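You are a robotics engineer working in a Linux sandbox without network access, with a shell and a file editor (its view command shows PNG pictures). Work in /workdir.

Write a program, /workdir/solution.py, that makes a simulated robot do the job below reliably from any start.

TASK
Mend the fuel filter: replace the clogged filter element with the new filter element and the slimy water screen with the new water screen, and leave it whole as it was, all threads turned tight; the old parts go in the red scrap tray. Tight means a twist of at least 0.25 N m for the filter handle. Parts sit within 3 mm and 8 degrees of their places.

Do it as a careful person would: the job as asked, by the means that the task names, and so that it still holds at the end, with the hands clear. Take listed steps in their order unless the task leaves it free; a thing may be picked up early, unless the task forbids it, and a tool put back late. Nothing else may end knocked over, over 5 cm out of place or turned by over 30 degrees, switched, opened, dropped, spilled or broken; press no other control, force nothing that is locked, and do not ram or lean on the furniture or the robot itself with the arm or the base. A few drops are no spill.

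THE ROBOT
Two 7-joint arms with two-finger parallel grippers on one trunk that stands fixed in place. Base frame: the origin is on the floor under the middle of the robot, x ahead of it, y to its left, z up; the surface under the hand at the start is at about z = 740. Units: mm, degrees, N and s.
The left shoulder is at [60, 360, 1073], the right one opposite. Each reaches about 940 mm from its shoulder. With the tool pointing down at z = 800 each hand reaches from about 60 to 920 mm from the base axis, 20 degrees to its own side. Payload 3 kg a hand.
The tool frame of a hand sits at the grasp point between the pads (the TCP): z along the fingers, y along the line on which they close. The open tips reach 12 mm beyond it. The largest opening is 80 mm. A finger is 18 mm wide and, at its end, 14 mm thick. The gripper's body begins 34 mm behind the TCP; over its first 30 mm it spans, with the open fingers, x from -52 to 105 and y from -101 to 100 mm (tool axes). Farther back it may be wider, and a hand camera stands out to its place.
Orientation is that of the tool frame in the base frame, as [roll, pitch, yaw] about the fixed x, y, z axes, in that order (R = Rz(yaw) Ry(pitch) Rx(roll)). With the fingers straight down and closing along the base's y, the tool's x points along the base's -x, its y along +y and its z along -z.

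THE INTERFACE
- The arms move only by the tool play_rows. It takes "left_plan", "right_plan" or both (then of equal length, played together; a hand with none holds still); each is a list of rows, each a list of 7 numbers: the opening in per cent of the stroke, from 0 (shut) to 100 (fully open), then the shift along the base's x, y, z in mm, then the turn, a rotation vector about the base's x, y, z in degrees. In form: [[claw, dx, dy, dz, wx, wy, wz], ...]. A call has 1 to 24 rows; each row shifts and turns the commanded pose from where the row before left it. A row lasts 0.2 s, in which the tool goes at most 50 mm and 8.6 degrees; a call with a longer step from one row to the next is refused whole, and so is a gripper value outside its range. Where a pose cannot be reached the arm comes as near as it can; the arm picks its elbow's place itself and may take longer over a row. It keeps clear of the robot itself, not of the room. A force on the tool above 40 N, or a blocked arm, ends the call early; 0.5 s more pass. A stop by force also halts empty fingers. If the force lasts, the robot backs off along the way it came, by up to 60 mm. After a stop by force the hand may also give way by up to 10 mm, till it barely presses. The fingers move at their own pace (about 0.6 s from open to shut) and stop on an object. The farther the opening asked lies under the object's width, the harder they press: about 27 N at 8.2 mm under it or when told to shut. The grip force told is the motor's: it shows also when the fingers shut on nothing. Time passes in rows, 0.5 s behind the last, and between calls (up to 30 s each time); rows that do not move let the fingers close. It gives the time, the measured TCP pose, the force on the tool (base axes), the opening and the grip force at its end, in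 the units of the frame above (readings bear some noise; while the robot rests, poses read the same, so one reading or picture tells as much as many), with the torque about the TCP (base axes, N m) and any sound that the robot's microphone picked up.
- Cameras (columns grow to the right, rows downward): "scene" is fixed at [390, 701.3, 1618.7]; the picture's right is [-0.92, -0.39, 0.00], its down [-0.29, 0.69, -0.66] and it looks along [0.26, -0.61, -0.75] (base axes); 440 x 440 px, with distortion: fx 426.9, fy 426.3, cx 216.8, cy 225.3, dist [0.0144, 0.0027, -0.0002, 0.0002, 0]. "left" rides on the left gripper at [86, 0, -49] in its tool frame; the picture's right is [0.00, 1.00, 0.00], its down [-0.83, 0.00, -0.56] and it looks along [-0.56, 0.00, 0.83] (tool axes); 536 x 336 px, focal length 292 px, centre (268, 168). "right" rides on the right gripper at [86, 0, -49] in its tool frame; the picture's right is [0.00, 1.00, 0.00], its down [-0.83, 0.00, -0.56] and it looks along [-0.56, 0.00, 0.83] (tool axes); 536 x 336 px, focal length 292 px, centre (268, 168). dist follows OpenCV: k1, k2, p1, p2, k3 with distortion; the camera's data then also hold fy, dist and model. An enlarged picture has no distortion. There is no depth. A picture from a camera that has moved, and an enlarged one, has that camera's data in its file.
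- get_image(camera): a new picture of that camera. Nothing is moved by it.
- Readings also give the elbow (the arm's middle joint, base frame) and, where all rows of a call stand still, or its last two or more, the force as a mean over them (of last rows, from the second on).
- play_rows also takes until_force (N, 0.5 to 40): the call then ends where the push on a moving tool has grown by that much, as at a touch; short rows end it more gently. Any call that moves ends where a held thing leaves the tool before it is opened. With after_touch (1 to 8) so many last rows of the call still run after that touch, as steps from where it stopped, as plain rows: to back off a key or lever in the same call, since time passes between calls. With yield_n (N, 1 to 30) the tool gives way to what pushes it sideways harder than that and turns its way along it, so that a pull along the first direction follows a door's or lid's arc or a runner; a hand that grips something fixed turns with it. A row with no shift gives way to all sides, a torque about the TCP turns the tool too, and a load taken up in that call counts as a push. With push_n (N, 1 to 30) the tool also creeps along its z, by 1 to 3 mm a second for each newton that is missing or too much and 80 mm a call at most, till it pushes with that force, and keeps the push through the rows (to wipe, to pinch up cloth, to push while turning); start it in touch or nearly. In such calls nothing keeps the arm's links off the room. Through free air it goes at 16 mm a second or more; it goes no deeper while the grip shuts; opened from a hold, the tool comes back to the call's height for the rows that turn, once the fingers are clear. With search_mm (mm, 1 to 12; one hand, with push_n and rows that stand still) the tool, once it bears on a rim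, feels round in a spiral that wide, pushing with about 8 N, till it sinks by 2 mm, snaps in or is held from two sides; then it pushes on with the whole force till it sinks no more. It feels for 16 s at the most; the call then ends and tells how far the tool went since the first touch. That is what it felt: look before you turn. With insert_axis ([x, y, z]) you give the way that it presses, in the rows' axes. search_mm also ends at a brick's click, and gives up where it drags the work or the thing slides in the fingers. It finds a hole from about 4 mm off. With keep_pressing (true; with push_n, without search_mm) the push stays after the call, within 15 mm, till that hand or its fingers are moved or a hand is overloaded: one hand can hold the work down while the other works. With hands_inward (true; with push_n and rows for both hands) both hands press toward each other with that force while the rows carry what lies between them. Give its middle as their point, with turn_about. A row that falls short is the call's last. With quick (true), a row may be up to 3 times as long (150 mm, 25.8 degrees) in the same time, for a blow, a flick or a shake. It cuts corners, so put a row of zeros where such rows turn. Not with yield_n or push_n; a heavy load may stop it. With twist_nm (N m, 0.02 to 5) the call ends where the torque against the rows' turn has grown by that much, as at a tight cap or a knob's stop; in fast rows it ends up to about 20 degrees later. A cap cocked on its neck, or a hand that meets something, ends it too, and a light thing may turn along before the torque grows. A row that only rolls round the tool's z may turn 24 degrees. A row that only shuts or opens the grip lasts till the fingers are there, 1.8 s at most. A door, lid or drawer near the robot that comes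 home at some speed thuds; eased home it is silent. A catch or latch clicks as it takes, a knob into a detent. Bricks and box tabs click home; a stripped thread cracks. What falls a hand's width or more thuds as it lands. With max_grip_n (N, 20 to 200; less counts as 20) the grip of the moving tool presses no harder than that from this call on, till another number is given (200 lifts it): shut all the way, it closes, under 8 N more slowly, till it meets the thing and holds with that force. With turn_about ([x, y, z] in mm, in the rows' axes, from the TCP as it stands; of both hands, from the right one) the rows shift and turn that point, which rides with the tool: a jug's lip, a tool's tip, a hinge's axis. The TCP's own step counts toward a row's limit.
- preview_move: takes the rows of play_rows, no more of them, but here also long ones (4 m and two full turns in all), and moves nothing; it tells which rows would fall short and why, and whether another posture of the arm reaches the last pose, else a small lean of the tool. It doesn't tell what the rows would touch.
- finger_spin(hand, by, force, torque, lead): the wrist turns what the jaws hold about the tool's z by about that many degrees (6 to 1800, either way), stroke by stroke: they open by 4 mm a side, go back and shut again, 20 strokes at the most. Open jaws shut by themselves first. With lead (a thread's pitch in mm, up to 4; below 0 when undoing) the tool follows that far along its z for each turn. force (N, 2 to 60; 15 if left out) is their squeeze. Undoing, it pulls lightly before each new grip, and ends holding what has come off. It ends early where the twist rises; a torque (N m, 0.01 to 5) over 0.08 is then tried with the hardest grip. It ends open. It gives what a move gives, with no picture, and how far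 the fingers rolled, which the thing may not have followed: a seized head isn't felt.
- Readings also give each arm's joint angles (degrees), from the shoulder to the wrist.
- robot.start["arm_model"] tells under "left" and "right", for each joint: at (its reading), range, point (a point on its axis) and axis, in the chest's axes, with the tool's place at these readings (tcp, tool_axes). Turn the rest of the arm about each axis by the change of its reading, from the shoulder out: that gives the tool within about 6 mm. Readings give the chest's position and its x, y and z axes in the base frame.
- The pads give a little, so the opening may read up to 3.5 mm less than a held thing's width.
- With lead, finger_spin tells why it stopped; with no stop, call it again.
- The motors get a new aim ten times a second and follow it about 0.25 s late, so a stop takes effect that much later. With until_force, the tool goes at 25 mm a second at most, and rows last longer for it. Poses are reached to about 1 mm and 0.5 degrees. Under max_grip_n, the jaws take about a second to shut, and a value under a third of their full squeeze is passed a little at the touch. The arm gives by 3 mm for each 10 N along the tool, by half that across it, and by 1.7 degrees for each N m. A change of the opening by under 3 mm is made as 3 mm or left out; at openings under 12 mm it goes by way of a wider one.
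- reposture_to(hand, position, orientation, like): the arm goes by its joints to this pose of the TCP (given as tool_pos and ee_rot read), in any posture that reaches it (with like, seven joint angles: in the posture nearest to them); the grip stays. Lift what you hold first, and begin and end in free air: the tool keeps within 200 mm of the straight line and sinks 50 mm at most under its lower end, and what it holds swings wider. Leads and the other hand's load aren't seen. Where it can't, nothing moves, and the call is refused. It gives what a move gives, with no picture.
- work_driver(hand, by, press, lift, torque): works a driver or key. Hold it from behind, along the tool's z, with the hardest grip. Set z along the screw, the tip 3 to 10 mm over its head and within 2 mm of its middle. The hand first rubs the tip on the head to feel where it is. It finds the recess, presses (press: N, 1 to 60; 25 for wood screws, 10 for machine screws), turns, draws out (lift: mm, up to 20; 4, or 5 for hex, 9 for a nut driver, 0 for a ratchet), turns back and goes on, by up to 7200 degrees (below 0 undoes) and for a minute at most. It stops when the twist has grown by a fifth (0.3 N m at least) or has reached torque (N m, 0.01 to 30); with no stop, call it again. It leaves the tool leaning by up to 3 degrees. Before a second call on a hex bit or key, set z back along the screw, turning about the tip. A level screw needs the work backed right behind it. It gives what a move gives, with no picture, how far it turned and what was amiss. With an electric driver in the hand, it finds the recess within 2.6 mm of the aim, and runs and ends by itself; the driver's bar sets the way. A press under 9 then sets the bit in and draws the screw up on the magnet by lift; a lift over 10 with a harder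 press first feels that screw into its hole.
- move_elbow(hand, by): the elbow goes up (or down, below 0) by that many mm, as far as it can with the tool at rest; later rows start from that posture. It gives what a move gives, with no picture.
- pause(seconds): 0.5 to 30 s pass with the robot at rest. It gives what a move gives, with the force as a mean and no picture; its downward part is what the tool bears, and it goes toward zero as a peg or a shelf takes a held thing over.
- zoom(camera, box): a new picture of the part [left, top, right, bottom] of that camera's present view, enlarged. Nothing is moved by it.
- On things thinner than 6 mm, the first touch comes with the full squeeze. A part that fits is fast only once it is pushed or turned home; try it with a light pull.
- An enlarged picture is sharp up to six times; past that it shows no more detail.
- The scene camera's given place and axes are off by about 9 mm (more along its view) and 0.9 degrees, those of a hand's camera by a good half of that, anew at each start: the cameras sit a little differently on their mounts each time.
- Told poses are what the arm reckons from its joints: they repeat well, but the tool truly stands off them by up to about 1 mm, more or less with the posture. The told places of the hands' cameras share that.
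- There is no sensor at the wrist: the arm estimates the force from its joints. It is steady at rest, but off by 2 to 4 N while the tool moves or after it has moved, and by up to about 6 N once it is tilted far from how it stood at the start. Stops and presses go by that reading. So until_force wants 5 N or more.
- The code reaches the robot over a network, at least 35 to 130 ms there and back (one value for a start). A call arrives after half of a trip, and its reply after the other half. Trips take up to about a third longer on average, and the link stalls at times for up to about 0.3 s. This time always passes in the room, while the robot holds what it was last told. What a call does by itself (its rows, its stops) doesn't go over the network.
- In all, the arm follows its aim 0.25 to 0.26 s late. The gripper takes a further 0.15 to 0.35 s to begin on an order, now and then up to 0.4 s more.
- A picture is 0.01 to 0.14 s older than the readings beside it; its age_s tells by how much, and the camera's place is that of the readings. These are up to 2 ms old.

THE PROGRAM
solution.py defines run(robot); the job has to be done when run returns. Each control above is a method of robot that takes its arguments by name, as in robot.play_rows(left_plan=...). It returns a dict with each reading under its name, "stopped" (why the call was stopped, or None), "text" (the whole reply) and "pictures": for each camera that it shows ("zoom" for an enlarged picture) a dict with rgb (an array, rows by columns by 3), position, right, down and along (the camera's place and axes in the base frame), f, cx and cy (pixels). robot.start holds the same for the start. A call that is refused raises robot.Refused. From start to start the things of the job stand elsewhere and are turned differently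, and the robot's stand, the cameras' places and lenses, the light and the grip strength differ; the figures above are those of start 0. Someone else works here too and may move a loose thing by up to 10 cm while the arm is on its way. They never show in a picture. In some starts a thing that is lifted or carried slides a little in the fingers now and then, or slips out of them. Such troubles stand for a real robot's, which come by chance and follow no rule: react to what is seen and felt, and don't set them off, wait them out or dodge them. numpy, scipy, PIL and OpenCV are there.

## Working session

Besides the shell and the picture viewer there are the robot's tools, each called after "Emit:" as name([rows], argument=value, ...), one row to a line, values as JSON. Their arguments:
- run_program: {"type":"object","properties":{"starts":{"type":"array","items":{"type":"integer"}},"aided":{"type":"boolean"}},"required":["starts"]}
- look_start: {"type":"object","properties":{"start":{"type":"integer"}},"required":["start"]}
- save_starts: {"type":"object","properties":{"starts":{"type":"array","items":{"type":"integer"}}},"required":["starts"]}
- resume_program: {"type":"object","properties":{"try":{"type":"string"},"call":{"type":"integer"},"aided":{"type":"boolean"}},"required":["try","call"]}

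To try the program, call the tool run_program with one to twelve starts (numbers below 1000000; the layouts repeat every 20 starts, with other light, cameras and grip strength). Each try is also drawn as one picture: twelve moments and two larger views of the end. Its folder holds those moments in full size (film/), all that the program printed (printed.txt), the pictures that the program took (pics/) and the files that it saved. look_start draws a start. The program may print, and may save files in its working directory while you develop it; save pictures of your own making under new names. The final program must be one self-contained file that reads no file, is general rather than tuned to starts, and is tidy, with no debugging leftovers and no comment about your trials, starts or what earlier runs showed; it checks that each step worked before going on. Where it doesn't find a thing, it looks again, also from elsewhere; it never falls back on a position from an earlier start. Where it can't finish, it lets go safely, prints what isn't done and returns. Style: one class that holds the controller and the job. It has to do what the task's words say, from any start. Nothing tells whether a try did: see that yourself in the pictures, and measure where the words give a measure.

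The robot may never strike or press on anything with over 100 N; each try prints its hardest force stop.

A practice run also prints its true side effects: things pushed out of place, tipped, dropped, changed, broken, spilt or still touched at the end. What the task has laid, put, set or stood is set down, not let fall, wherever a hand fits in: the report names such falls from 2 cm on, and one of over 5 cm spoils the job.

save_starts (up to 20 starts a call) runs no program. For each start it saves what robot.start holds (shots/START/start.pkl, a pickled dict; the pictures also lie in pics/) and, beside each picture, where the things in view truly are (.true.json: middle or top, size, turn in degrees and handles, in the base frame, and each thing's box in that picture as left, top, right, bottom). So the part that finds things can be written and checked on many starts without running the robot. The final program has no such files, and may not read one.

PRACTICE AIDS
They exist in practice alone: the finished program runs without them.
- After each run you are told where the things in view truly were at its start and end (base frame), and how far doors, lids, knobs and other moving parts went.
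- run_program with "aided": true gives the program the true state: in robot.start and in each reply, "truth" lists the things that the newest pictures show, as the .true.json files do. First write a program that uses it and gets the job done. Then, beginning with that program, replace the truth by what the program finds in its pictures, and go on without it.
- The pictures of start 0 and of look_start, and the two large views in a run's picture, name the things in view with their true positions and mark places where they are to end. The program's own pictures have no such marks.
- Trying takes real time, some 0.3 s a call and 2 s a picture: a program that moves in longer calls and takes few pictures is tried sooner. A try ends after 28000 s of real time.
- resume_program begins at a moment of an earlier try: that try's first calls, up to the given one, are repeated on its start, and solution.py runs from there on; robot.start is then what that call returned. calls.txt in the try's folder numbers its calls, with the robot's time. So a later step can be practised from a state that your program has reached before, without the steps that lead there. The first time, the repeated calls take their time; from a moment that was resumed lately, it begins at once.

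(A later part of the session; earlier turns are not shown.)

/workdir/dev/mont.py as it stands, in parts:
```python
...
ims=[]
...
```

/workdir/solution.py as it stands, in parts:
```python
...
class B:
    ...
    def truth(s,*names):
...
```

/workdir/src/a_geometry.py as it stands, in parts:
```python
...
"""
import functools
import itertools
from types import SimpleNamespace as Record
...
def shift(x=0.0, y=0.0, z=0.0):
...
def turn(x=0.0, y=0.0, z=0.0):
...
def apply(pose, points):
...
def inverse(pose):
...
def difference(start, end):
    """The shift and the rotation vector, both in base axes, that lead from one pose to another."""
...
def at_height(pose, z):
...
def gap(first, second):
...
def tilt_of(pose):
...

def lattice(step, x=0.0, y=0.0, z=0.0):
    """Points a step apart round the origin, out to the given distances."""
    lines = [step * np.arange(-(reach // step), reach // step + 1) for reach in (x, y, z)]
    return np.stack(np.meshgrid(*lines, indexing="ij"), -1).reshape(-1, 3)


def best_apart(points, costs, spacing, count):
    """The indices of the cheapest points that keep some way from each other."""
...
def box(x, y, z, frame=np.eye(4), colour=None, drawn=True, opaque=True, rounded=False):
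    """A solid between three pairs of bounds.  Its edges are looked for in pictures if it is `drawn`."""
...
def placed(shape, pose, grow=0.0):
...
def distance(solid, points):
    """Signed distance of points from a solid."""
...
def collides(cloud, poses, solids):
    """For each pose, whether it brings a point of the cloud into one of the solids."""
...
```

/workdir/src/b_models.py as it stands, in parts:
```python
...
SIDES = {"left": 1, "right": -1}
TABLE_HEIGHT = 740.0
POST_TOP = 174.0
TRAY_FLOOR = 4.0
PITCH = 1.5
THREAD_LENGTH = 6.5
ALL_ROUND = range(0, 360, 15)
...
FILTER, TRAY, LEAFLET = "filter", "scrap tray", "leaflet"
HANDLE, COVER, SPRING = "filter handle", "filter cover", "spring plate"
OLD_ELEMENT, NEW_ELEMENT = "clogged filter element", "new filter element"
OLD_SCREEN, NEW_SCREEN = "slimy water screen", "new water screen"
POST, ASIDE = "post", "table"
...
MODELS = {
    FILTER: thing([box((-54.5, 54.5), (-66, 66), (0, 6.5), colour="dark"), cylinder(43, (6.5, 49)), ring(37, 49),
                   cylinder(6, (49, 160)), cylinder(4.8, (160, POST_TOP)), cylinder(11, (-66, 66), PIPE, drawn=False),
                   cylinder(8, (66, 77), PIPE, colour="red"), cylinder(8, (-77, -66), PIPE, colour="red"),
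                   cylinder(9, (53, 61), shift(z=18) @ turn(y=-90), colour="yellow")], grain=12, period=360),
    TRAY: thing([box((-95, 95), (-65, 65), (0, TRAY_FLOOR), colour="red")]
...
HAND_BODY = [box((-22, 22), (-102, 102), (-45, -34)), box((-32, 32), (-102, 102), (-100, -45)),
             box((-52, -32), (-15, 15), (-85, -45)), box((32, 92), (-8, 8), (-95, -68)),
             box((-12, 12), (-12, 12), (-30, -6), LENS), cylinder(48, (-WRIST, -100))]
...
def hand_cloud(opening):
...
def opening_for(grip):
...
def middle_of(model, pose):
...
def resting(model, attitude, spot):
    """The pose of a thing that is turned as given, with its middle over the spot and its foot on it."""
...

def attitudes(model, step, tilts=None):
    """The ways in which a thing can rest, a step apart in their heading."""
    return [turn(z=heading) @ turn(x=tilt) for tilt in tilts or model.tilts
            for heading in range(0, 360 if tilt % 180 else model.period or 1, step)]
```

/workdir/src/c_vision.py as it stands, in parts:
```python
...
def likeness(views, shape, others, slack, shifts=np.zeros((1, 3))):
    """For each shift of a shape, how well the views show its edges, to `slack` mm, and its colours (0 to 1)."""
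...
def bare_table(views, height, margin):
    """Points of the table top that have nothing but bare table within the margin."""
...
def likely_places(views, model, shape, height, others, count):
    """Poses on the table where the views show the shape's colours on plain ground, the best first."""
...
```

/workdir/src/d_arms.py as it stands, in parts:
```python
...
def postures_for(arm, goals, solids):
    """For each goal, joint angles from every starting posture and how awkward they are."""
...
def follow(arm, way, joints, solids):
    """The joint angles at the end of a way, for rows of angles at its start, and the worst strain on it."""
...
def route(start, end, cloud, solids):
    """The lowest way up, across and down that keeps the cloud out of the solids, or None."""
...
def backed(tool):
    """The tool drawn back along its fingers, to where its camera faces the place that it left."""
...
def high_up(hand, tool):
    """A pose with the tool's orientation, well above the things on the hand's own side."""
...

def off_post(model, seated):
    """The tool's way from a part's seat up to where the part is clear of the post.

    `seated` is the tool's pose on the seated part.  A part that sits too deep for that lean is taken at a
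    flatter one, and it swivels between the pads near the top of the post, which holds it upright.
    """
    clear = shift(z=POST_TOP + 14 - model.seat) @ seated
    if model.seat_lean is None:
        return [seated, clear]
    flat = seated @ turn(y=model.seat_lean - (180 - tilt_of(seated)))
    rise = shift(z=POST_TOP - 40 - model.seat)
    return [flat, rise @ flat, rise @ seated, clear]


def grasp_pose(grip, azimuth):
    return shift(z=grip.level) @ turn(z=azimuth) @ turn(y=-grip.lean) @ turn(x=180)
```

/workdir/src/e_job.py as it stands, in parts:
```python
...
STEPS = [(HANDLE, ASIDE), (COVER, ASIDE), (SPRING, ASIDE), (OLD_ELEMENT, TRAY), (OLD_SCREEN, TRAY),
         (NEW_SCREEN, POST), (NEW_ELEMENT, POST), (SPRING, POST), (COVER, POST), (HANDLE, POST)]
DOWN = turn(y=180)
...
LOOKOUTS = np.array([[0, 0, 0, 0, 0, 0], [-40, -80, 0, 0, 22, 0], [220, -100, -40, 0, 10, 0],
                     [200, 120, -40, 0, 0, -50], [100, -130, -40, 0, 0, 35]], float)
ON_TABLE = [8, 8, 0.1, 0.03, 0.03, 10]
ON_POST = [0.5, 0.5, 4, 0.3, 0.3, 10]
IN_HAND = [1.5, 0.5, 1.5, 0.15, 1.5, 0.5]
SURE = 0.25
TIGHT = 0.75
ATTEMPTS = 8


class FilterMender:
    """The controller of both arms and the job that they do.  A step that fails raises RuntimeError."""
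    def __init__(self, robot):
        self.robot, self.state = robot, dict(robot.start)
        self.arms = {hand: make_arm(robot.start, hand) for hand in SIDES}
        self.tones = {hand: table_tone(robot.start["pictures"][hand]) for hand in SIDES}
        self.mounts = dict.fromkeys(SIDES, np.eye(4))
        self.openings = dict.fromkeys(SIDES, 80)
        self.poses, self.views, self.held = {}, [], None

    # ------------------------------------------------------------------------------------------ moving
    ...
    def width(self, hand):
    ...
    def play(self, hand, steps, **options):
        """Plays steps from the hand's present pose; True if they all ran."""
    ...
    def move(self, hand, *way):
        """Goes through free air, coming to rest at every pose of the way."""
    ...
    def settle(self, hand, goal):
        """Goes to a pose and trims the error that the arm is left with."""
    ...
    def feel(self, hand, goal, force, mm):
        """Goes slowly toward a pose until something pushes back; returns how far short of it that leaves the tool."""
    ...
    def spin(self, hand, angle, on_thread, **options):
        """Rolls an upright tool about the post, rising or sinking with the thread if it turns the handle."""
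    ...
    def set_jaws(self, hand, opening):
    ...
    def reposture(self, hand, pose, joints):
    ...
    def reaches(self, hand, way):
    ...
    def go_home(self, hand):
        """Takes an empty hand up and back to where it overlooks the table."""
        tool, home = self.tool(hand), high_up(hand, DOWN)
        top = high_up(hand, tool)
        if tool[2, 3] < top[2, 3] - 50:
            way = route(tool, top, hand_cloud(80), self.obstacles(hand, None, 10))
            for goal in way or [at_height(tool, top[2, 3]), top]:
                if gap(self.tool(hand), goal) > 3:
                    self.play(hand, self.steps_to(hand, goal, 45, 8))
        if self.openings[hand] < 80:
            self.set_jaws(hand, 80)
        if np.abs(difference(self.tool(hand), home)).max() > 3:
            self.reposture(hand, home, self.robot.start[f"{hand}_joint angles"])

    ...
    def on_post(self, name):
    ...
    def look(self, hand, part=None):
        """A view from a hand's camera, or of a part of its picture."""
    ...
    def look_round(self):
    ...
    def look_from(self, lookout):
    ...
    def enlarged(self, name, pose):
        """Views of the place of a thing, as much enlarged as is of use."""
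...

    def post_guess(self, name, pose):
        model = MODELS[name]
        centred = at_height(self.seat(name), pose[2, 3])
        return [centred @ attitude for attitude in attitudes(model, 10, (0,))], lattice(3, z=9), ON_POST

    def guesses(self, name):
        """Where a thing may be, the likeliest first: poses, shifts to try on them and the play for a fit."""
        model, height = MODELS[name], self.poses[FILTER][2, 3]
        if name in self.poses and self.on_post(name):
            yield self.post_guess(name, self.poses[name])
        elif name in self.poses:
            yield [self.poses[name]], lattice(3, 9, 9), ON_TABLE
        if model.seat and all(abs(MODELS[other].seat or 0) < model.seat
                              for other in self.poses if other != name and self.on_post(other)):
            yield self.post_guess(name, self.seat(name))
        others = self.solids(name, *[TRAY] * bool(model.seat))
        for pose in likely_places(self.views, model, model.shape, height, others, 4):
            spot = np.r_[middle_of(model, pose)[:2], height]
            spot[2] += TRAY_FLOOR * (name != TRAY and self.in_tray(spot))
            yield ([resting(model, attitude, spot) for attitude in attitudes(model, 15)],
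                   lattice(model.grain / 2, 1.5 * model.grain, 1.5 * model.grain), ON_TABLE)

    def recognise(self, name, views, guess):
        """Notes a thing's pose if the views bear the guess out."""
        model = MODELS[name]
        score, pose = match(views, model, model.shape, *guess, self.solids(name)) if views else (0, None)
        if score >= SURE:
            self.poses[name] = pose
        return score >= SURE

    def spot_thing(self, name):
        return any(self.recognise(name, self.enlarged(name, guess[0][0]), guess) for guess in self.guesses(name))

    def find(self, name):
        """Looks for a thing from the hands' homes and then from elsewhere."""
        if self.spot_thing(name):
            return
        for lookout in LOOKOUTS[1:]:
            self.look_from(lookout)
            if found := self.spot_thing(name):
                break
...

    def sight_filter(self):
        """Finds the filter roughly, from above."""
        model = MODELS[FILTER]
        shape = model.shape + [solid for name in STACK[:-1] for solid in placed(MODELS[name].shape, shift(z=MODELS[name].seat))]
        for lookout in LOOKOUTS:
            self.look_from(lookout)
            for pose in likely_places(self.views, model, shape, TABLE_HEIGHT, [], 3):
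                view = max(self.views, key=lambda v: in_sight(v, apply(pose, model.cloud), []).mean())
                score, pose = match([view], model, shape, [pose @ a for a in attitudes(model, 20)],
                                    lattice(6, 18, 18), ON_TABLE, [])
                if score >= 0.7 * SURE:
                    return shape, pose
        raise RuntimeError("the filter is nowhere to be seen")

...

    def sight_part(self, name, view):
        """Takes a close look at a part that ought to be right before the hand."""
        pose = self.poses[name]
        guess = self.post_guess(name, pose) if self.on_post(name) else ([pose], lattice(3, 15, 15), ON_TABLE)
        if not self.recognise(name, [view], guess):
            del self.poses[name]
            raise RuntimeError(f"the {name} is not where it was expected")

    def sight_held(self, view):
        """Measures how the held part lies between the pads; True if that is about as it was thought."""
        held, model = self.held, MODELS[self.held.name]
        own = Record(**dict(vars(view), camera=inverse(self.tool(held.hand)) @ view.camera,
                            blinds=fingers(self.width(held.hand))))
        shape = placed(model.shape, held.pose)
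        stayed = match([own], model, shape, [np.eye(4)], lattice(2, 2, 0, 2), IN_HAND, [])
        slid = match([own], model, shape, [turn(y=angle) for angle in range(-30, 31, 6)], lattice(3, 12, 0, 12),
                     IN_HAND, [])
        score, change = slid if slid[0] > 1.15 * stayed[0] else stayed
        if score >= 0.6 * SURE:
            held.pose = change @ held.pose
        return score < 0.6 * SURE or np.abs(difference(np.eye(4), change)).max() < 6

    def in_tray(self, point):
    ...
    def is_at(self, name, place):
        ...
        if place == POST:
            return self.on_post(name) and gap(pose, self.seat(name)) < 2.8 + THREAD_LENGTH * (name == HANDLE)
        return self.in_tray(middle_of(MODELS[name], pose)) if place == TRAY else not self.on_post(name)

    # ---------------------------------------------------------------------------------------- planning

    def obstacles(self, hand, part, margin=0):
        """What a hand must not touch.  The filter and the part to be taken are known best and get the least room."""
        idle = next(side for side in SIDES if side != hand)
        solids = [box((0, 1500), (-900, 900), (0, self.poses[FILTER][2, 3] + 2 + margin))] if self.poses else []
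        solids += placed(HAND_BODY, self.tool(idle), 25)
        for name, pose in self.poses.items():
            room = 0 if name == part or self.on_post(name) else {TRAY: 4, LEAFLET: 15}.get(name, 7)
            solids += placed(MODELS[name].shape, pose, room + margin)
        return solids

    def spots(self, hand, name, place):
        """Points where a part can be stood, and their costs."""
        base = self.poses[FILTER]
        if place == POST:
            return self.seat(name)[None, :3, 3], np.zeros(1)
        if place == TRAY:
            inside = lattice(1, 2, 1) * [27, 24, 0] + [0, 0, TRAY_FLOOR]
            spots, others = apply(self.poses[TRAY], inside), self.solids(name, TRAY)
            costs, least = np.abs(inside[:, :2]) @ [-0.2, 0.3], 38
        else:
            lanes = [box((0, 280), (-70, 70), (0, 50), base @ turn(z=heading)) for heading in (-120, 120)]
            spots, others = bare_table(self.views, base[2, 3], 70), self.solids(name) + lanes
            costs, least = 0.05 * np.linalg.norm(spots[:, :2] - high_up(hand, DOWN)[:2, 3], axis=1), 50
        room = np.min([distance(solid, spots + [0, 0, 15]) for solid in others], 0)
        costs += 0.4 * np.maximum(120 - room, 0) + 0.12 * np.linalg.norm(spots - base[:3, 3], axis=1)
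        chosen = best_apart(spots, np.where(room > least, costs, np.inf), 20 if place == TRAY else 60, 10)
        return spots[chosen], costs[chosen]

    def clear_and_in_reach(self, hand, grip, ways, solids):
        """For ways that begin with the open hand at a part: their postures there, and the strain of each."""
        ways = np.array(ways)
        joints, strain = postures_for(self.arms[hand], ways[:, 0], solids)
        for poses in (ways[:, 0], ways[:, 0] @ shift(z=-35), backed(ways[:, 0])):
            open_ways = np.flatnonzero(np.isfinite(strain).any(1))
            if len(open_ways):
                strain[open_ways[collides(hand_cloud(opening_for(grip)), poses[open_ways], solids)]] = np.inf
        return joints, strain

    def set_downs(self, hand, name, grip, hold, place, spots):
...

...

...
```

```bash
cd /workdir && python - <<'EOF'
import re
s=open('src/e_job.py').read()
head=s[:s.index("    # ---------------------------------------------------------------------------------------- planning")]
head=head.replace('''        tool, home = self.tool(hand), high_up(hand, DOWN)
        top = high_up(hand, tool)
''','''        if self.width(hand) > self.openings[hand] + 3:
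            self.set_jaws(hand, min(80, self.width(hand) + 22))
        tool, home = self.tool(hand), high_up(hand, DOWN)
        top = high_up(hand, tool)
''')
a=head.index("    def post_guess("); b=head.index("    def sight_filter(")
head=head[:a]+'''    def post_guess(self, name, pose):
        centred = at_height(self.seat(name), pose[2, 3])
        return [centred @ attitude for attitude in attitudes(MODELS[name], 10, (0,))], lattice(3, z=9), ON_POST

    def guesses(self, name):
        """Where a thing may be, the likeliest first: poses, shifts to try on them and the play for a fit."""
        model, height = MODELS[name], self.poses[FILTER][2, 3]
        if name in self.poses and not self.on_post(name):
            yield [self.poses[name]], lattice(3, 9, 9), ON_TABLE
        if model.seat and not self.is_at(HANDLE, POST):
            yield self.post_guess(name, self.seat(name))
        others = self.solids(name, *[TRAY] * bool(model.seat))
        for pose in likely_places(self.views, model, model.shape, height, others, 4):
            spot = np.r_[middle_of(model, pose)[:2], height]
            spot[2] += TRAY_FLOOR * (name != TRAY and self.in_tray(spot))
            yield ([resting(model, attitude, spot) for attitude in attitudes(model, 15)],
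                   lattice(model.grain / 2, 1.5 * model.grain, 1.5 * model.grain), ON_TABLE)

    def note(self, name, pose):
        """Keeps a thing's pose.  The post centres a part on it, and one that is nearly down is down."""
        self.poses[name] = pose
        if self.on_post(name):
            seat = self.seat(name)
            x, y, _ = seat[:3, :3].T @ pose[:3, 0]
            height = pose[2, 3] if pose[2, 3] > seat[2, 3] + SEATED else seat[2, 3]
            self.poses[name] = at_height(seat, height) @ turn(z=np.degrees(np.arctan2(y, x)))

    def recognise(self, name, views, guess):
        model = MODELS[name]
        return match(views, model, model.shape, *guess, self.solids(name)) if views else (0, guess[0][0])

    def spot_thing(self, name):
        """The best score and pose for a thing in the present views.  Places that have deceived count for less."""
        results = [(0, None)]
        for guess in self.guesses(name):
            score, pose = self.recognise(name, self.enlarged(name, guess[0][0]), guess)
            doubts = sum(gap(pose, wrong) < 15 for wrong in self.mistakes[name])
            results.append((score * 0.7 ** doubts, pose))
            if results[-1][0] >= SURE:
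                break
        return max(results, key=lambda result: result[0])

    def find(self, name):
        """Looks for a thing from the hands' homes and then from elsewhere; True if it was found."""
        score, pose = self.spot_thing(name)
        if score < SURE:
            for lookout in LOOKOUTS[1:]:
                self.look_from(lookout)
                score, pose = max((score, pose), self.spot_thing(name), key=lambda result: result[0])
                if score >= SURE:
                    break
            self.look_from(LOOKOUTS[0])
        if score >= LIKELY:
            self.note(name, pose)
        return score >= LIKELY

    def survey(self, wanted):
        """Follows up whatever has left its place on the table, and finds the wanted part if it is lost."""
        self.look_round()
        for name in [name for name in self.poses if not self.on_post(name)]:
            if likeness(self.views, placed(MODELS[name].shape, self.poses[name]), self.solids(name), 3)[0] < LIKELY:
                score, pose = self.spot_thing(name)
                if score >= SURE:
                    self.note(name, pose)
        if wanted not in self.poses and not self.find(wanted):
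            raise RuntimeError(f"the {wanted} is nowhere to be seen")

'''+head[b:]
a=head.index("    def sight_part("); b=head.index("    def sight_held(")
head=head[:a]+'''    def sight_part(self, name, view):
        """Takes a close look at a thing that ought to be right before the hand."""
        pose = self.poses[name]
        guess = self.post_guess(name, pose) if self.on_post(name) else ([pose], lattice(3, 15, 15), ON_TABLE)
        score, seen = self.recognise(name, [view], guess)
        if score < LIKELY:
            self.mistakes[name].append(self.poses.pop(name))
            raise RuntimeError(f"the {name} is not where it was expected")
        self.note(name, seen)

'''+head[b:]
head=head.replace("SURE = 0.25\n","SURE, LIKELY = 0.45, 0.22\nSEATED = 2.5\n")
head=head.replace("        self.poses, self.views, self.held = {}, [], None\n","        self.mistakes = {name: [] for name in MODELS}\n        self.poses, self.views, self.held = {}, [], None\n")
head=head.replace("score >= 0.7 * SURE","score >= 0.8 * LIKELY").replace("if score >= SURE:\n                    sightings","if score >= LIKELY:\n                    sightings").replace("0.6 * SURE","0.6 * LIKELY")
head=head.replace("< 2.8 + THREAD_LENGTH","< SEATED + THREAD_LENGTH")
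tail='''    # ---------------------------------------------------------------------------------------- planning

    def obstacles(self, hand, part, margin=0):
        """What a hand must not touch, but for one part.  The filter is known best and gets the least room."""
        solids = placed(HAND_BODY, high_up(next(side for side in SIDES if side != hand), DOWN), 25)
        solids.append(box((0, 1500), (-900, 900), (0, TABLE_HEIGHT + 2 + margin)))
        for name in self.poses.keys() - {part}:
            room = 0 if self.on_post(name) else {TRAY: 4, LEAFLET: 15}.get(name, 7)
            solids += placed(MODELS[name].shape, self.poses[name], room + margin)
        return solids

    def spots(self, hand, name, place):
        """Points where a part can be stood, and their costs."""
        base = self.poses[FILTER]
        if place == POST:
            return self.seat(name)[None, :3, 3], np.zeros(1)
        if place == TRAY:
            inside = lattice(1, 2, 1) * [27, 24, 0] + [0, 0, TRAY_FLOOR]
            spots, others = apply(self.poses[TRAY], inside), self.solids(name, TRAY)
            costs, least = np.abs(inside[:, :2]) @ [-0.2, 0.3], 38
        else:
            lanes = [box((0, 280), (-70, 70), (0, 50), shift(*base[:3, 3]) @ turn(z=way)) for way in (-120, 120)]
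            spots, others = bare_table(self.views, base[2, 3], 70), self.solids(name) + lanes
            costs, least = 0.05 * np.linalg.norm(spots[:, :2] - high_up(hand, DOWN)[:2, 3], axis=1), 50
        room = np.min([distance(solid, spots + [0, 0, 15]) for solid in others], 0)
        costs += 0.4 * np.maximum(120 - room, 0) + 0.12 * np.linalg.norm(spots - base[:3, 3], axis=1)
        chosen = best_apart(spots, np.where(room > least, costs, np.inf), 20 if place == TRAY else 60, 8)
        return spots[chosen], costs[chosen]

    def clear_and_in_reach(self, hand, grip, ways, solids):
        """Those of the ways whose beginning the open hand can get to, with the postures for it and a cost."""
        for back in (0, 35, 80):
            poses = [way[0] @ shift(z=-back) for way in ways]
            hits = collides(hand_cloud(opening_for(grip)), poses, solids) if ways else []
            ways = [way for way, hit in zip(ways, hits) if not hit]
        postures = postures_for(self.arms[hand], np.array(ways)[:, 0], solids) if ways else ()
        return [Record(way=way, joints=joints[np.isfinite(strain)], cost=strain.min())
                for way, joints, strain in zip(ways, *postures) if np.isfinite(strain).any()]

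    def take_offs(self, hand, name, grip, spin):
        """Ways from where a part is pinched up into free air, or else round the post by `spin`."""
        model, pose = MODELS[name], self.poses[name]
        tools = [pose @ grasp_pose(grip, azimuth) for azimuth in grip.azimuths]
        tools = [tool for tool in tools if abs(tool[2, 1]) < 0.13 and tool[2, 2] < -0.3]
        if spin:
            ways = [[tool @ turn(z=-angle) for angle in np.linspace(0, spin, 4)] for tool in tools]
        elif self.on_post(name):
            ways = [off_post(model, tool, pose[2, 3] - self.poses[FILTER][2, 3]) for tool in tools]
        else:
            ways = [[tool, shift(z=45) @ tool] for tool in tools]
        return self.clear_and_in_reach(hand, grip, ways, self.obstacles(hand, name) + placed(model.shape, pose))

    def set_downs(self, held, place):
        """Ways to stand a held part; each leads from the place upward.  One held upside down is laid on its side."""
        model, solids, ends = MODELS[held.name], self.obstacles(held.hand, held.name), []
        tilts = (0,) if abs(held.grip.lean) < 90 else (model.tilts[1], -model.tilts[1])
        tools = [resting(model, turn(z=heading) @ turn(*tilt * held.pose[1, :3]), (0, 0, 0)) @ inverse(held.pose)
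                 for tilt in tilts for heading in ALL_ROUND]
        for spot, cost in zip(*self.spots(held.hand, held.name, place)):
            downs = [shift(*spot) @ tool for tool in tools if tool[2, 2] < -0.3]
            ways = [off_post(model, down, model.seat) if place == POST else [down, shift(z=45) @ down] for down in downs]
            ends += [Record(way=end.way, cost=end.cost + cost)
                     for end in self.clear_and_in_reach(held.hand, held.grip, ways, solids)]
        return ends

    def carries(self, held, start, ends, place):
        """Routes from a pose to some set-downs, the cheapest first."""
        cloud = np.vstack([hand_cloud(held.grip.width), apply(held.pose, MODELS[held.name].cloud)])
        solids = self.obstacles(held.hand, held.name, 8)
        for end in sorted(ends, key=lambda e: e.cost + turning_cost(start, e.way[-1])):
            if way := route(start, stand_off(end.way[-1]) if place == POST else end.way[-1], cloud, solids):
                yield Record(route=way, down=end.way[::-1], whole=way + end.way[::-1] + [backed(end.way[0])])

    def plans(self, name, grips, place, spin):
        """Ways to get at a part, after which it can be stood at the place or spun, the easiest first."""
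        options = []
        for hand, (rank, grip) in itertools.product(SIDES, enumerate(grips)):
            held = Record(hand=hand, name=name, grip=grip, pose=inverse(grasp_pose(grip, grip.azimuths[0])))
            takes = self.take_offs(hand, name, grip, spin)
            ends = self.set_downs(held, place) if takes and not spin else []
            for take in takes if ends or spin else ():
                later = min((end.cost + turning_cost(take.way[-1], end.way[-1]) for end in ends), default=0)
                options.append((take.cost + later + 20 * rank, held, take, ends))
        for _, held, take, ends in sorted(options, key=lambda option: option[0]):
            arm, solids, first = self.arms[held.hand], self.obstacles(held.hand, None), take.way[0]
            approach = route(high_up(held.hand, first), backed(first), hand_cloud(80), self.obstacles(held.hand, None, 8))
            if approach is None:
                continue
            joints, strain = follow(arm, [first] + approach[::-1], take.joints, solids)
            onward = [[]] if spin else (carry.whole for carry in self.carries(held, take.way[-1], ends, place))
            for rest in itertools.islice(onward, 6):
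                total = strain + follow(arm, take.way + rest, take.joints, solids)[1]
                if np.isfinite(total).any():
                    yield Record(held=held, joints=joints[total.argmin()], approach=approach, way=take.way, rest=rest)
                    break

    def choose(self, name, grips, place, spin=0):
        """Puts an arm into the posture for a plan that the robot's own preview bears out."""
        for plan in itertools.islice(self.plans(name, grips, place, spin), 8):
            hand = plan.held.hand
            self.go_home(next(side for side in SIDES if side != hand))
            with contextlib.suppress(RuntimeError):
                self.reposture(hand, plan.approach[0], plan.joints)
                if self.reaches(hand, plan.approach + plan.way + plan.rest):
                    return plan
        return None

    # ---------------------------------------------------------------------------------------- handling

    def close_in(self, plan):
        """Brings the open fingers round a part; returns the plan's way, set right by a close look."""
        hand, name = plan.held.hand, plan.held.name
        model, expected = MODELS[name], self.poses[name]
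        self.openings[hand] = opening_for(plan.held.grip)
        self.move(hand, *plan.approach)
        view = self.look(hand)
        self.sight_part(name, view)
        change = nearest_alike(model, self.poses[name], expected) @ inverse(expected)
        if self.on_post(name):
            change = self.sight_post(view) @ change
        way = [change @ pose for pose in plan.way]
        if np.abs(difference(plan.way[0], way[0])).max() > 10:
            raise RuntimeError(f"the {name} has moved")
        self.settle(hand, way[0] @ shift(z=-45))
        if self.feel(hand, way[0], 9, 4) > 3:
            raise RuntimeError(f"the fingers met something on their way to the {name}")
        return way

    def pick_up(self, plan):
        hand, name = plan.held.hand, plan.held.name
        way = self.close_in(plan)
        self.pinch(hand, name, plan.held.grip)
        self.held = plan.held
        del self.poses[name]
        self.move(hand, *way[1:])

    def slide_on(self, way):
        """Threads the held part onto the post and takes it down; where it catches, it feels for the hole."""
        hand, name = self.held.hand, self.held.name
        self.settle(hand, way[0])
        *legs, last = way[1:]
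        last = shift(z=THREAD_LENGTH * (name == HANDLE)) @ last
        offset = np.eye(4)
        for leg, (start, goal) in enumerate(itertools.pairwise([way[0], *legs, last])):
            if gap(start, goal) < 1:
                self.move(hand, offset @ goal)
                continue
            for _ in range(3):
                self.feel(hand, shift(z=-3) @ offset @ goal, 7, 2.5)
                if self.tool(hand)[2, 3] < goal[2, 3] + SEATED:
                    break
                self.play(hand, np.zeros((3, 6)), push_n=8, search_mm=7, insert_axis=[0, 0, -1])
                offset = shift(*difference(goal, self.tool(hand))[:2])
            if self.tool(hand)[2, 3] > goal[2, 3] + SEATED:
                self.move(hand, *(offset @ pose for pose in way[leg::-1]))
                raise RuntimeError(f"the {name} does not go down the post")

    def lower(self, way):
        """Lowers the held part until it touches the table or the tray."""
        hand, (above, down) = self.held.hand, way
        self.move(hand, above)
        self.feel(hand, shift(z=-8) @ down, 7, 2.5)
        if self.tool(hand)[2, 3] > down[2, 3] + 6:
            self.move(hand, above)
            raise RuntimeError(f"something is in the way of the {self.held.name}")

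    def release(self, pose):
        """Lets go of a part that stands at the pose, draws back and looks whether it has stayed there."""
        held, self.held = self.held, None
        self.note(held.name, pose)
        self.set_jaws(held.hand, opening_for(held.grip))
        self.move(held.hand, backed(self.tool(held.hand)))
        self.sight_part(held.name, self.look(held.hand))

    def deliver(self, place):
        """Carries the held part to a place and stands it there.  If things shift on the way, it plans anew."""
        held = self.held
        self.sight_held(self.look(held.hand))
        for _ in range(ATTEMPTS):
            carries = self.carries(held, self.tool(held.hand), self.set_downs(held, place), place)
            carry = next((c for c in itertools.islice(carries, 40) if self.reaches(held.hand, c.whole)), None)
            if carry is None:
                raise RuntimeError(f"the {held.name} cannot be taken to the {place} as it is held")
            planned = held.pose
            self.move(held.hand, *carry.route)
            view = self.look(held.hand)
            if self.sight_held(view) and (place != TRAY or self.tray_stays(view)):
                break
        way = [pose @ planned @ inverse(held.pose) for pose in carry.down]
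        if place == POST:
            self.slide_on([self.sight_post(view) @ pose for pose in way])
            self.release(at_height(self.seat(held.name), self.seat(held.name)[2, 3]))
        else:
            self.lower(way)
            self.release(carry.down[-1] @ planned)

    def tray_stays(self, view):
        """Whether the tray is still where it was; if it is not, it is looked for."""
        before = self.poses[TRAY]
        self.views = [view] + [self.look(hand) for hand in SIDES if hand != view.hand]
        score, pose = self.spot_thing(TRAY)
        if score < LIKELY:
            raise RuntimeError("the tray is not to be seen")
        self.poses[TRAY] = pose
        return np.abs(difference(before, nearest_alike(MODELS[TRAY], pose, before))).max() < 5

    def let_go(self):
        """Stands a held part aside or, failing that, lowers it onto whatever lies below."""
        with contextlib.suppress(RuntimeError):
            if self.held:
                self.deliver(ASIDE)
        with contextlib.suppress(RuntimeError):
            if held := self.held:
                self.feel(held.hand, at_height(self.tool(held.hand), TABLE_HEIGHT), 8, 4)
                self.held = None
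                self.set_jaws(held.hand, opening_for(held.grip))

    # ----------------------------------------------------------------------------------------- the job

    def grip_handle(self, spin):
        """Brings a hand round the handle, in a posture that leaves its wrist room to spin."""
        self.survey(HANDLE)
        plan = self.choose(HANDLE, MODELS[HANDLE].usual, None, spin)
        if plan is None:
            raise RuntimeError("neither hand can turn the handle")
        return plan.held, self.close_in(plan)[0]

    def unscrew(self):
        """Undoes the handle half a turn at a time until it follows a light pull, and stands it aside."""
        held, start = self.grip_handle(180)
        hand = held.hand
        for _ in range(STROKES):
            self.pinch(hand, HANDLE, held.grip)
            if not self.spin(hand, 180, True):
                raise RuntimeError("the handle does not turn")
            start, turned = shift(z=PITCH / 2) @ start, self.tool(hand)
            if self.feel(hand, shift(z=12) @ turned, 8, 3) < 3 and self.follows(hand):
                self.held, self.screwed = held, False
                del self.poses[HANDLE]
                self.move(hand, shift(z=25) @ turned)
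                return self.deliver(ASIDE)
            self.move(hand, turned)
            self.set_jaws(hand, 80)
            self.spin(hand, -180, False)
            self.settle(hand, start)
        raise RuntimeError("the handle does not come off")

    def follows(self, hand):
        return not self.state["stopped"]

    def twist(self, hand):
        return self.state[f"{hand}_torque"][2]

    def tighten(self):
        """Runs the handle down its thread and turns it on in small steps until it holds a firm twist."""
        held, start = self.grip_handle(-200)
        hand, lowest = held.hand, self.seat(HANDLE)[2, 3] + held.grip.level
        for _ in range(STROKES):
            self.pinch(hand, HANDLE, held.grip)
            while (left := 180 - rolled(start, self.tool(hand))) > 3:
                if self.spin(hand, -left, True, twist_nm=0.5):
                    break
                for _ in range(10):
                    if rolled(start, self.tool(hand)) > 195:
                        break
                    self.spin(hand, -3, False)
                    if self.twist(hand) >= TIGHT:
                        return self.check_shut(hand)
            start = start @ turn(z=rolled(start, self.tool(hand)) - 180)
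            start = at_height(start, max(lowest, start[2, 3] - PITCH / 2))
            self.set_jaws(hand, 80)
            self.spin(hand, 180, False)
            self.settle(hand, start)
        raise RuntimeError("the handle does not get tight")

    def check_shut(self, hand):
        """Lets go of the tight handle and looks whether it has come right down."""
        self.set_jaws(hand, 50)
        self.move(hand, backed(self.tool(hand)))
        self.sight_part(HANDLE, self.look(hand))
        if gap(self.poses[HANDLE], self.seat(HANDLE)) > SEATED:
            raise RuntimeError("the handle is tight but not down")
        self.screwed = True

    def transfer(self, name, place):
        """Takes a part to its place.  If that cannot be done, it stands the part, or one in its way, aside."""
        model = MODELS[name]
        near = sorted((other for other in self.poses if other != name and MODELS[other].seat and not self.on_post(other)),
                      key=lambda other: gap(self.poses[other], self.seat(name) if self.on_post(name) else self.poses[name]))
        choices = [(name, model.usual, place)]
        if not self.on_post(name):
            choices += [(name, [grip for grip in model.spare if abs(grip.lean) < 90], TRAY)] * (place == TRAY)
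            choices.append((name, model.usual + model.spare, ASIDE))
        choices += [(other, MODELS[other].usual + MODELS[other].spare, ASIDE) for other in near[:2]]
        for part, grips, goal in choices:
            if plan := self.choose(part, grips, goal):
                self.pick_up(plan)
                return self.deliver(goal)
        raise RuntimeError(f"neither hand can take the {name}")

    def advance(self, name, place):
        self.survey(name)
        if not self.is_at(name, place):
            self.transfer(name, place)

    def insist(self, step, done):
        """Repeats a step, and tidies up after each mishap, until it is done."""
        mishap = None
        for _ in range(ATTEMPTS):
            if done():
                return
            try:
                step()
            except RuntimeError as error:
                mishap = error
                print(f"Trying again: {error}")
                self.let_go()
            for hand in SIDES:
                self.go_home(hand)
        if not done():
            raise mishap or RuntimeError("a step keeps failing")

    def take_stock(self):
        if FILTER not in self.poses:
            self.measure_filter()
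        self.look_round()
        for name in (LEAFLET, TRAY, NEW_SCREEN, NEW_ELEMENT):
            if name not in self.poses and not self.find(name) and name != LEAFLET:
                raise RuntimeError(f"the {name} is nowhere to be seen")

    def mend(self):
        """Does the whole job, or says what is left of it."""
        steps = [("find the things", self.take_stock, lambda: NEW_ELEMENT in self.poses),
                 ("undo the handle", self.unscrew, lambda: not self.screwed)]
        steps += [(f"take the {name} to the {place}", functools.partial(self.advance, name, place),
                   functools.partial(self.is_at, name, place)) for name, place in STEPS]
        steps.append(("tighten the handle", self.tighten, lambda: self.screwed))
        for index, (_, step, done) in enumerate(steps):
            try:
                self.insist(step, done)
            except RuntimeError as error:
                self.let_go()
                print(f"Giving up: {error}. Not done:", "; ".join(text for text, _, _ in steps[index:]))
                return
        print("The filter is mended and tight, and the old parts are in the scrap tray.")


def run(robot):
    FilterMender(robot).mend()
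'''
head=head.replace("self.poses, self.views, self.held = {}, [], None\n","self.poses, self.views, self.held, self.screwed = {}, [], None, True\n").replace("ATTEMPTS = 8\n","ATTEMPTS = 8\nSTROKES = 24\n")
open('src/e_job.py','w').write(head+tail)

s=open('src/a_geometry.py').read()
s=s.replace("import functools\n","import contextlib\nimport functools\n")
s=s.replace('''def lattice(''','''def rolled(start, end):
    """How far a pose is turned about the z axis of another, between -90 and 270 degrees."""
    x, y, _ = start[:3, :3].T @ end[:3, 0]
    return (np.degrees(np.arctan2(y, x)) + 90) % 360 - 90


def lattice(''',1)
open('src/a_geometry.py','w').write(s)

s=open('src/b_models.py').read()
s=s.replace('''def attitudes(''','''def nearest_alike(model, pose, other):
    """Of the poses in which a thing looks as it does in `pose`, the one that is turned most like the other."""
    angle = rolled(pose, other)
    return pose @ turn(z=model.period * round(angle / model.period) if model.period else angle)


def attitudes(''',1)
open('src/b_models.py','w').write(s)

s=open('src/d_arms.py').read()
a=s.index("def off_post("); b=s.index("def grasp_pose(")
s=s[:a]+'''def stand_off(tool):
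    """Where a leaning hand waits before it goes over the post, so that its load does not hide it."""
    return shift(*-80 * tool[:2, 2]) @ tool


def turning_cost(start, end):
    return 0.15 * np.linalg.norm(difference(start, end)[3:])


def off_post(model, tool, height):
    """The tool's way with a part from a height on the post up to where the part is clear of it.

    A part that sits too deep for the tool's lean is taken at a flatter one, and it swivels between the pads
    near the top of the post, which holds it upright.
    """
    clear = shift(z=POST_TOP + 14 - height) @ tool
    if model.seat_lean is None:
        return [tool, clear]
    flat = tool @ turn(y=model.seat_lean - (180 - tilt_of(tool)))
    rise = shift(z=POST_TOP - 40 - height)
    return [flat, rise @ flat, rise @ tool, clear]


'''+s[b:]
open('src/d_arms.py','w').write(s)

s=open('src/e_job.py').read()
s=s.replace('''            x, y, _ = seat[:3, :3].T @ pose[:3, 0]
''','').replace("turn(z=np.degrees(np.arctan2(y, x)))","turn(z=rolled(seat, pose))")
s=s.replace("self.release(at_height(self.seat(held.name), self.seat(held.name)[2, 3]))","self.release(self.seat(held.name))")
s=s.replace(''' < 3 and self.follows(hand):''',''' < 3 and not self.state["stopped"]:''').replace('''    def follows(self, hand):
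        return not self.state["stopped"]

''','')
open('src/e_job.py','w').write(s)
EOF
cat > dev/build.py <<'EOF'
# usage: build.py [extra dev files...]  -> solution.py
import glob,sys
src=''.join(open(f).read() for f in sorted(glob.glob('/workdir/src/*.py')))
for f in sys.argv[1:]: src+='\n\n'+open('/workdir/dev/'+f).read()
compile(src,'solution.py','exec'); open('/workdir/solution.py','w').write(src)
print(len(src.splitlines()),'lines')
EOF
cat > dev/log.py <<'EOF'
import pickle, time, traceback
np.set_printoptions(precision=1, suppress=True, linewidth=200)
LOG = open('log.txt', 'w')
def say(*a):
    print(*a, file=LOG, flush=True)
_match = match
def match(views, model, *a):
    r = _match(views, model, *a)
    LAST.append(r[0])
    return r
LAST = []
class Logged(FilterMender):
    n = 0; truth = {}; calls = 0
    def call(self, control, **k):
        r = super().call(control, **k)
        self.calls += 1
        for t in r.get('truth') or []:
            self.truth[t['name'].replace('red ', '')] = dict(t, t=r.get('t'))
        if control in ('get_image', 'zoom'):
            self.n += 1
            st = {a: b for a, b in self.state.items() if a not in ('pictures', 'arm_model', 'text')}
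            pickle.dump(dict(pic=list(r['pictures'].values())[0], hand=k['camera'], box=k.get('box'), truth=dict(self.truth), state=st, tones=self.tones,
                             mounts=self.mounts, poses=dict(self.poses), held=self.held and vars(self.held) | dict(grip=vars(self.held.grip))), open(f'v{self.n:03d}.pkl', 'wb'))
        if control == 'play_rows':
            h = 'left' if 'left_plan' in k else 'right'
            if r.get('stopped') or 'push_n' in k or 'sound' in r['text'].lower():
                say(f"   [{self.calls}] t={r['t']:.0f} {h} z={r[h+'_tool_pos']} F={r[h+'_ft_force']} Tz={r[h+'_torque'][2]} w={r[h+'_gripper_width']}", {a: b for a, b in k.items() if 'plan' not in a}, (r.get('stopped') or '')[:70],
                    [l[:100] for l in r['text'].splitlines() if 'sound' in l.lower()] or '')
        if control == 'preview_move' and 'fall short' in r['text']:
            say('   preview:', r['text'][:200])
        return r
    def err(self, name, pose):
        t = self.truth.get(name)
        if t is None or pose is None: return None
        m = MODELS[name]
        if name == TRAY: return apply(pose, np.array([[0, 0, 4.]]))[0] - t['top']
        c = pose[:3, :3] @ [0, 0, t['size'][2] / 2] + pose[:3, 3] if not t.get('tilt') or t['tilt'] < 20 else middle_of(m, pose)
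        return np.r_[c - t['centre'], tilt_of(pose) - (t.get('tilt') or 0)]
    def recognise(self, name, views, guess):
        s, p = super().recognise(name, views, guess)
        say(f'  rec v{self.n} {name} n={len(views)} s={s:.2f} at', middle_of(MODELS[name], p), 'err', self.err(name, p))
        return s, p
    def measure_filter(self):
        LAST.clear()
        super().measure_filter()
        say('filter', self.poses[FILTER][:3, 3], 'err', self.err(OLD_ELEMENT, self.seat(OLD_ELEMENT)), 'scores', np.round(np.array(LAST) * 100), {h: difference(np.eye(4), m) for h, m in self.mounts.items()})
    def sight_post(self, view):
        d = super().sight_post(view); say('  post shift', d[:2, 3]); return d
    def sight_held(self, view):
        LAST.clear(); before = self.held.pose
        r = super().sight_held(view)
        say(f'  held v{self.n} {self.held.name} ok={r} scores', np.round(np.array(LAST) * 100), 'change', difference(before, self.held.pose), 'err', self.err(self.held.name, self.tool(self.held.hand) @ self.held.pose))
        return r
    def choose(self, name, grips, place, spin=0):
        t = time.process_time(); p = super().choose(name, grips, place, spin)
        say(f"[{self.calls}] t={self.state['t']:.0f} plan {name} -> {place} cpu={time.process_time()-t:.1f}", p and (p.held.hand, p.held.grip.lean, round(np.degrees(np.arctan2(*p.way[0][1::-1, 0]))), p.joints.round().tolist(), p.rest and p.rest[-2][:3, 3]))
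        return p
    def pinch(self, hand, name, grip):
        try: super().pinch(hand, name, grip)
        finally:
            if name != HANDLE or self.width(hand) > 26: say('  pinch', name, self.width(hand), self.state[hand + '_grasp_force'], self.state[hand + '_ft_force'])
    def release(self, pose):
        h = self.held.hand
        say('  release', self.held.name, self.tool(h)[:3, 3], self.state[h + '_ft_force'])
        super().release(pose)
    def let_go(self):
        say('MISHAP', traceback.format_exc().strip().splitlines()[-1], f'[{self.calls}]')
        super().let_go()
def run(robot):
    m = Logged(robot); m.truth = {t['name'].replace('red ', ''): t for t in robot.start.get('truth') or []}
    m.mend()
    say('end t', m.state['t'], 'cpu', time.process_time(), 'calls', m.calls, 'pics', m.n)
EOF
cat > dev/collect.py <<'EOF'
def run(robot):
    m = Logged(robot); m.truth = {t['name'].replace('red ', ''): t for t in robot.start.get('truth') or []}
    m.call('get_image', camera='scene')
    m.measure_filter()
    for lookout in LOOKOUTS[:3]:
        m.look_from(lookout)
        if not lookout.any():
            for name in (NEW_SCREEN, NEW_ELEMENT):
                m.enlarged(name, shift(*m.truth[name]['centre'][:2], 740))
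    say('end t', m.state['t'], 'cpu', time.process_time(), 'calls', m.calls, 'pics', m.n)
EOF
python dev/build.py log.py collect.py; awk 'length>120' src/*.py
```

```text
1446 lines
        shape = model.shape + [solid for name in STACK[:-1] for solid in placed(MODELS[name].shape, shift(z=MODELS[name].seat))]
            ways = [off_post(model, down, model.seat) if place == POST else [down, shift(z=45) @ down] for down in downs]
            approach = route(high_up(held.hand, first), backed(first), hand_cloud(80), self.obstacles(held.hand, None, 8))
        near = sorted((other for other in self.poses if other != name and MODELS[other].seat and not self.on_post(other)),
                      key=lambda other: gap(self.poses[other], self.seat(name) if self.on_post(name) else self.poses[name]))
```

Emit:
run_program(starts=[0,3], aided=true)

```text
start 0: the program ran to its end; ended at 51 s after 39 calls; force stops 0; side effects: none; picture: runs/014_start0/film.png
truly, at the start (base frame, mm): new water screen middle [546.0, -2.0, 752.0], turned 167.0 degrees; new filter element middle [927.0, -230.0, 768.0], turned 175.0 degrees; spring plate middle [740.0, 10.0, 871.0], turned -90.0 degrees; filter cover middle [740.0, 10.0, 841.0], turned -90.0 degrees; filter handle middle [740.0, 10.0, 915.0], turned -90.0 degrees; clogged filter element middle [740.0, 10.0, 834.0], turned -90.0 degrees; slimy water screen middle [740.0, 10.0, 794.0], turned -90.0 degrees; red scrap tray top [646.0, 285.0, 744.0], turned -57.0 degrees
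truly, at the end (base frame, mm): new water screen middle [546.0, -2.0, 752.0], turned 167.0 degrees; new filter element middle [927.0, -230.0, 768.0], turned 175.0 degrees; spring plate middle [740.0, 10.0, 871.0], turned -90.0 degrees; filter cover middle [740.0, 10.0, 841.0], turned -90.0 degrees; filter handle middle [740.0, 10.0, 915.0], turned -90.0 degrees; clogged filter element middle [740.0, 10.0, 834.0], turned -90.0 degrees; slimy water screen middle [740.0, 10.0, 794.0], turned -90.0 degrees; red scrap tray top [646.0, 285.0, 744.0], turned -57.0 degrees; scrap tray middle [646.0, 285.0, 757.0], turned -57.0 degrees

start 3: the program ran to its end; ended at 56 s after 39 calls; force stops 0; side effects: none; picture: runs/014_start3/film.png
truly, at the start (base frame, mm): new water screen middle [681.0, 193.0, 752.0], turned 93.0 degrees; new filter element middle [519.0, 27.0, 768.0], turned -53.0 degrees; spring plate middle [640.0, 60.0, 871.0], turned -90.0 degrees; filter cover middle [640.0, 60.0, 841.0], turned -90.0 degrees; filter handle middle [640.0, 60.0, 915.0], turned -90.0 degrees; clogged filter element middle [640.0, 60.0, 834.0], turned -90.0 degrees; slimy water screen middle [640.0, 60.0, 794.0], turned -90.0 degrees; red scrap tray top [513.0, 292.0, 744.0], turned -77.0 degrees; scrap tray middle [513.0, 292.0, 757.0], turned -77.0 degrees; leaflet middle [919.0, 301.0, 873.0], turned -86.0 degrees
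truly, at the end (base frame, mm): new water screen middle [681.0, 193.0, 752.0], turned 93.0 degrees; new filter element middle [519.0, 27.0, 768.0], turned -53.0 degrees; spring plate middle [640.0, 60.0, 871.0], turned -90.0 degrees; filter cover middle [640.0, 60.0, 841.0], turned -90.0 degrees; filter handle middle [640.0, 60.0, 915.0], turned -90.0 degrees; clogged filter element middle [640.0, 60.0, 834.0], turned -90.0 degrees; slimy water screen middle [640.0, 60.0, 794.0], turned -90.0 degrees; red scrap tray top [513.0, 292.0, 744.0], turned -77.0 degrees; scrap tray middle [513.0, 292.0, 757.0], turned -77.0 degrees; leaflet middle [919.0, 301.0, 873.0], turned -86.0 degrees
```

```bash
cd /workdir && wc -l src/*; cat runs/014_start*/log.txt; ls runs/014_start0 runs/014_start0/pics; python dev/mont.py dev/m.png 4 0.7 $(ls runs/014_start0/pics/*.png | sed -n 5,16p)
```

```text
  214 src/a_geometry.py
  118 src/b_models.py
  240 src/c_vision.py
  118 src/d_arms.py
  670 src/e_job.py
 1360 total
filter [738.2  10.2 742.8] err [-1.8  0.4  2.8  0.1] scores [33. 25. 39. 43. 25. 23. 35. 42. 24.] {'left': array([ 4. ,  1.1, -3.5, -0.4, -0.2,  0.5]), 'right': array([-2.5,  5.2, -4.3, -0.1, -0.3, -0.4])}
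end t 50.3 cpu 6.500578239 calls 39 pics 21
filter [639.2  59.8 744. ] err [-1.  -0.2  4.   0.1] scores [35. 29. 44. 36. 24. 30. 43. 49. 30.] {'left': array([ -2.7,   0.5, -14.3,  -0.5,  -0.3,  -0.1]), 'right': array([ 5.6,  5.2,  1.3, -0.3, -0.3,  0.4])}
end t 55.2 cpu 6.773171519 calls 39 pics 21
runs/014_start0:
calls.txt
film
film.png
log.txt
pics
printed.txt
solution.py
v001.pkl
v002.pkl
v003.pkl
v004.pkl
v005.pkl
v006.pkl
v007.pkl
v008.pkl
v009.pkl
v010.pkl
v011.pkl
v012.pkl
v013.pkl
v014.pkl
v015.pkl
v016.pkl
v017.pkl
v018.pkl
v019.pkl
v020.pkl
v021.pkl

runs/014_start0/pics:
000_left.json
000_left.png
000_right.json
000_right.png
000_scene.json
000_scene.png
001_scene.json
001_scene.png
004_left.json
004_left.png
005_right.json
005_right.png
008_left.json
008_left.png
010_left.json
010_left.png
013_left.json
013_left.png
015_left.json
015_left.png
021_right.json
021_right.png
023_right.json
023_right.png
025_right.json
025_right.png
028_right.json
028_right.png
032_left.json
032_left.png
033_right.json
033_right.png
034_zoom.json
034_zoom.png
035_zoom.json
035_zoom.png
036_zoom.json
036_zoom.png
037_zoom.json
037_zoom.png
040_left.json
040_left.png
041_right.json
041_right.png
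045_left.json
045_left.png
046_right.json
046_right.png
```

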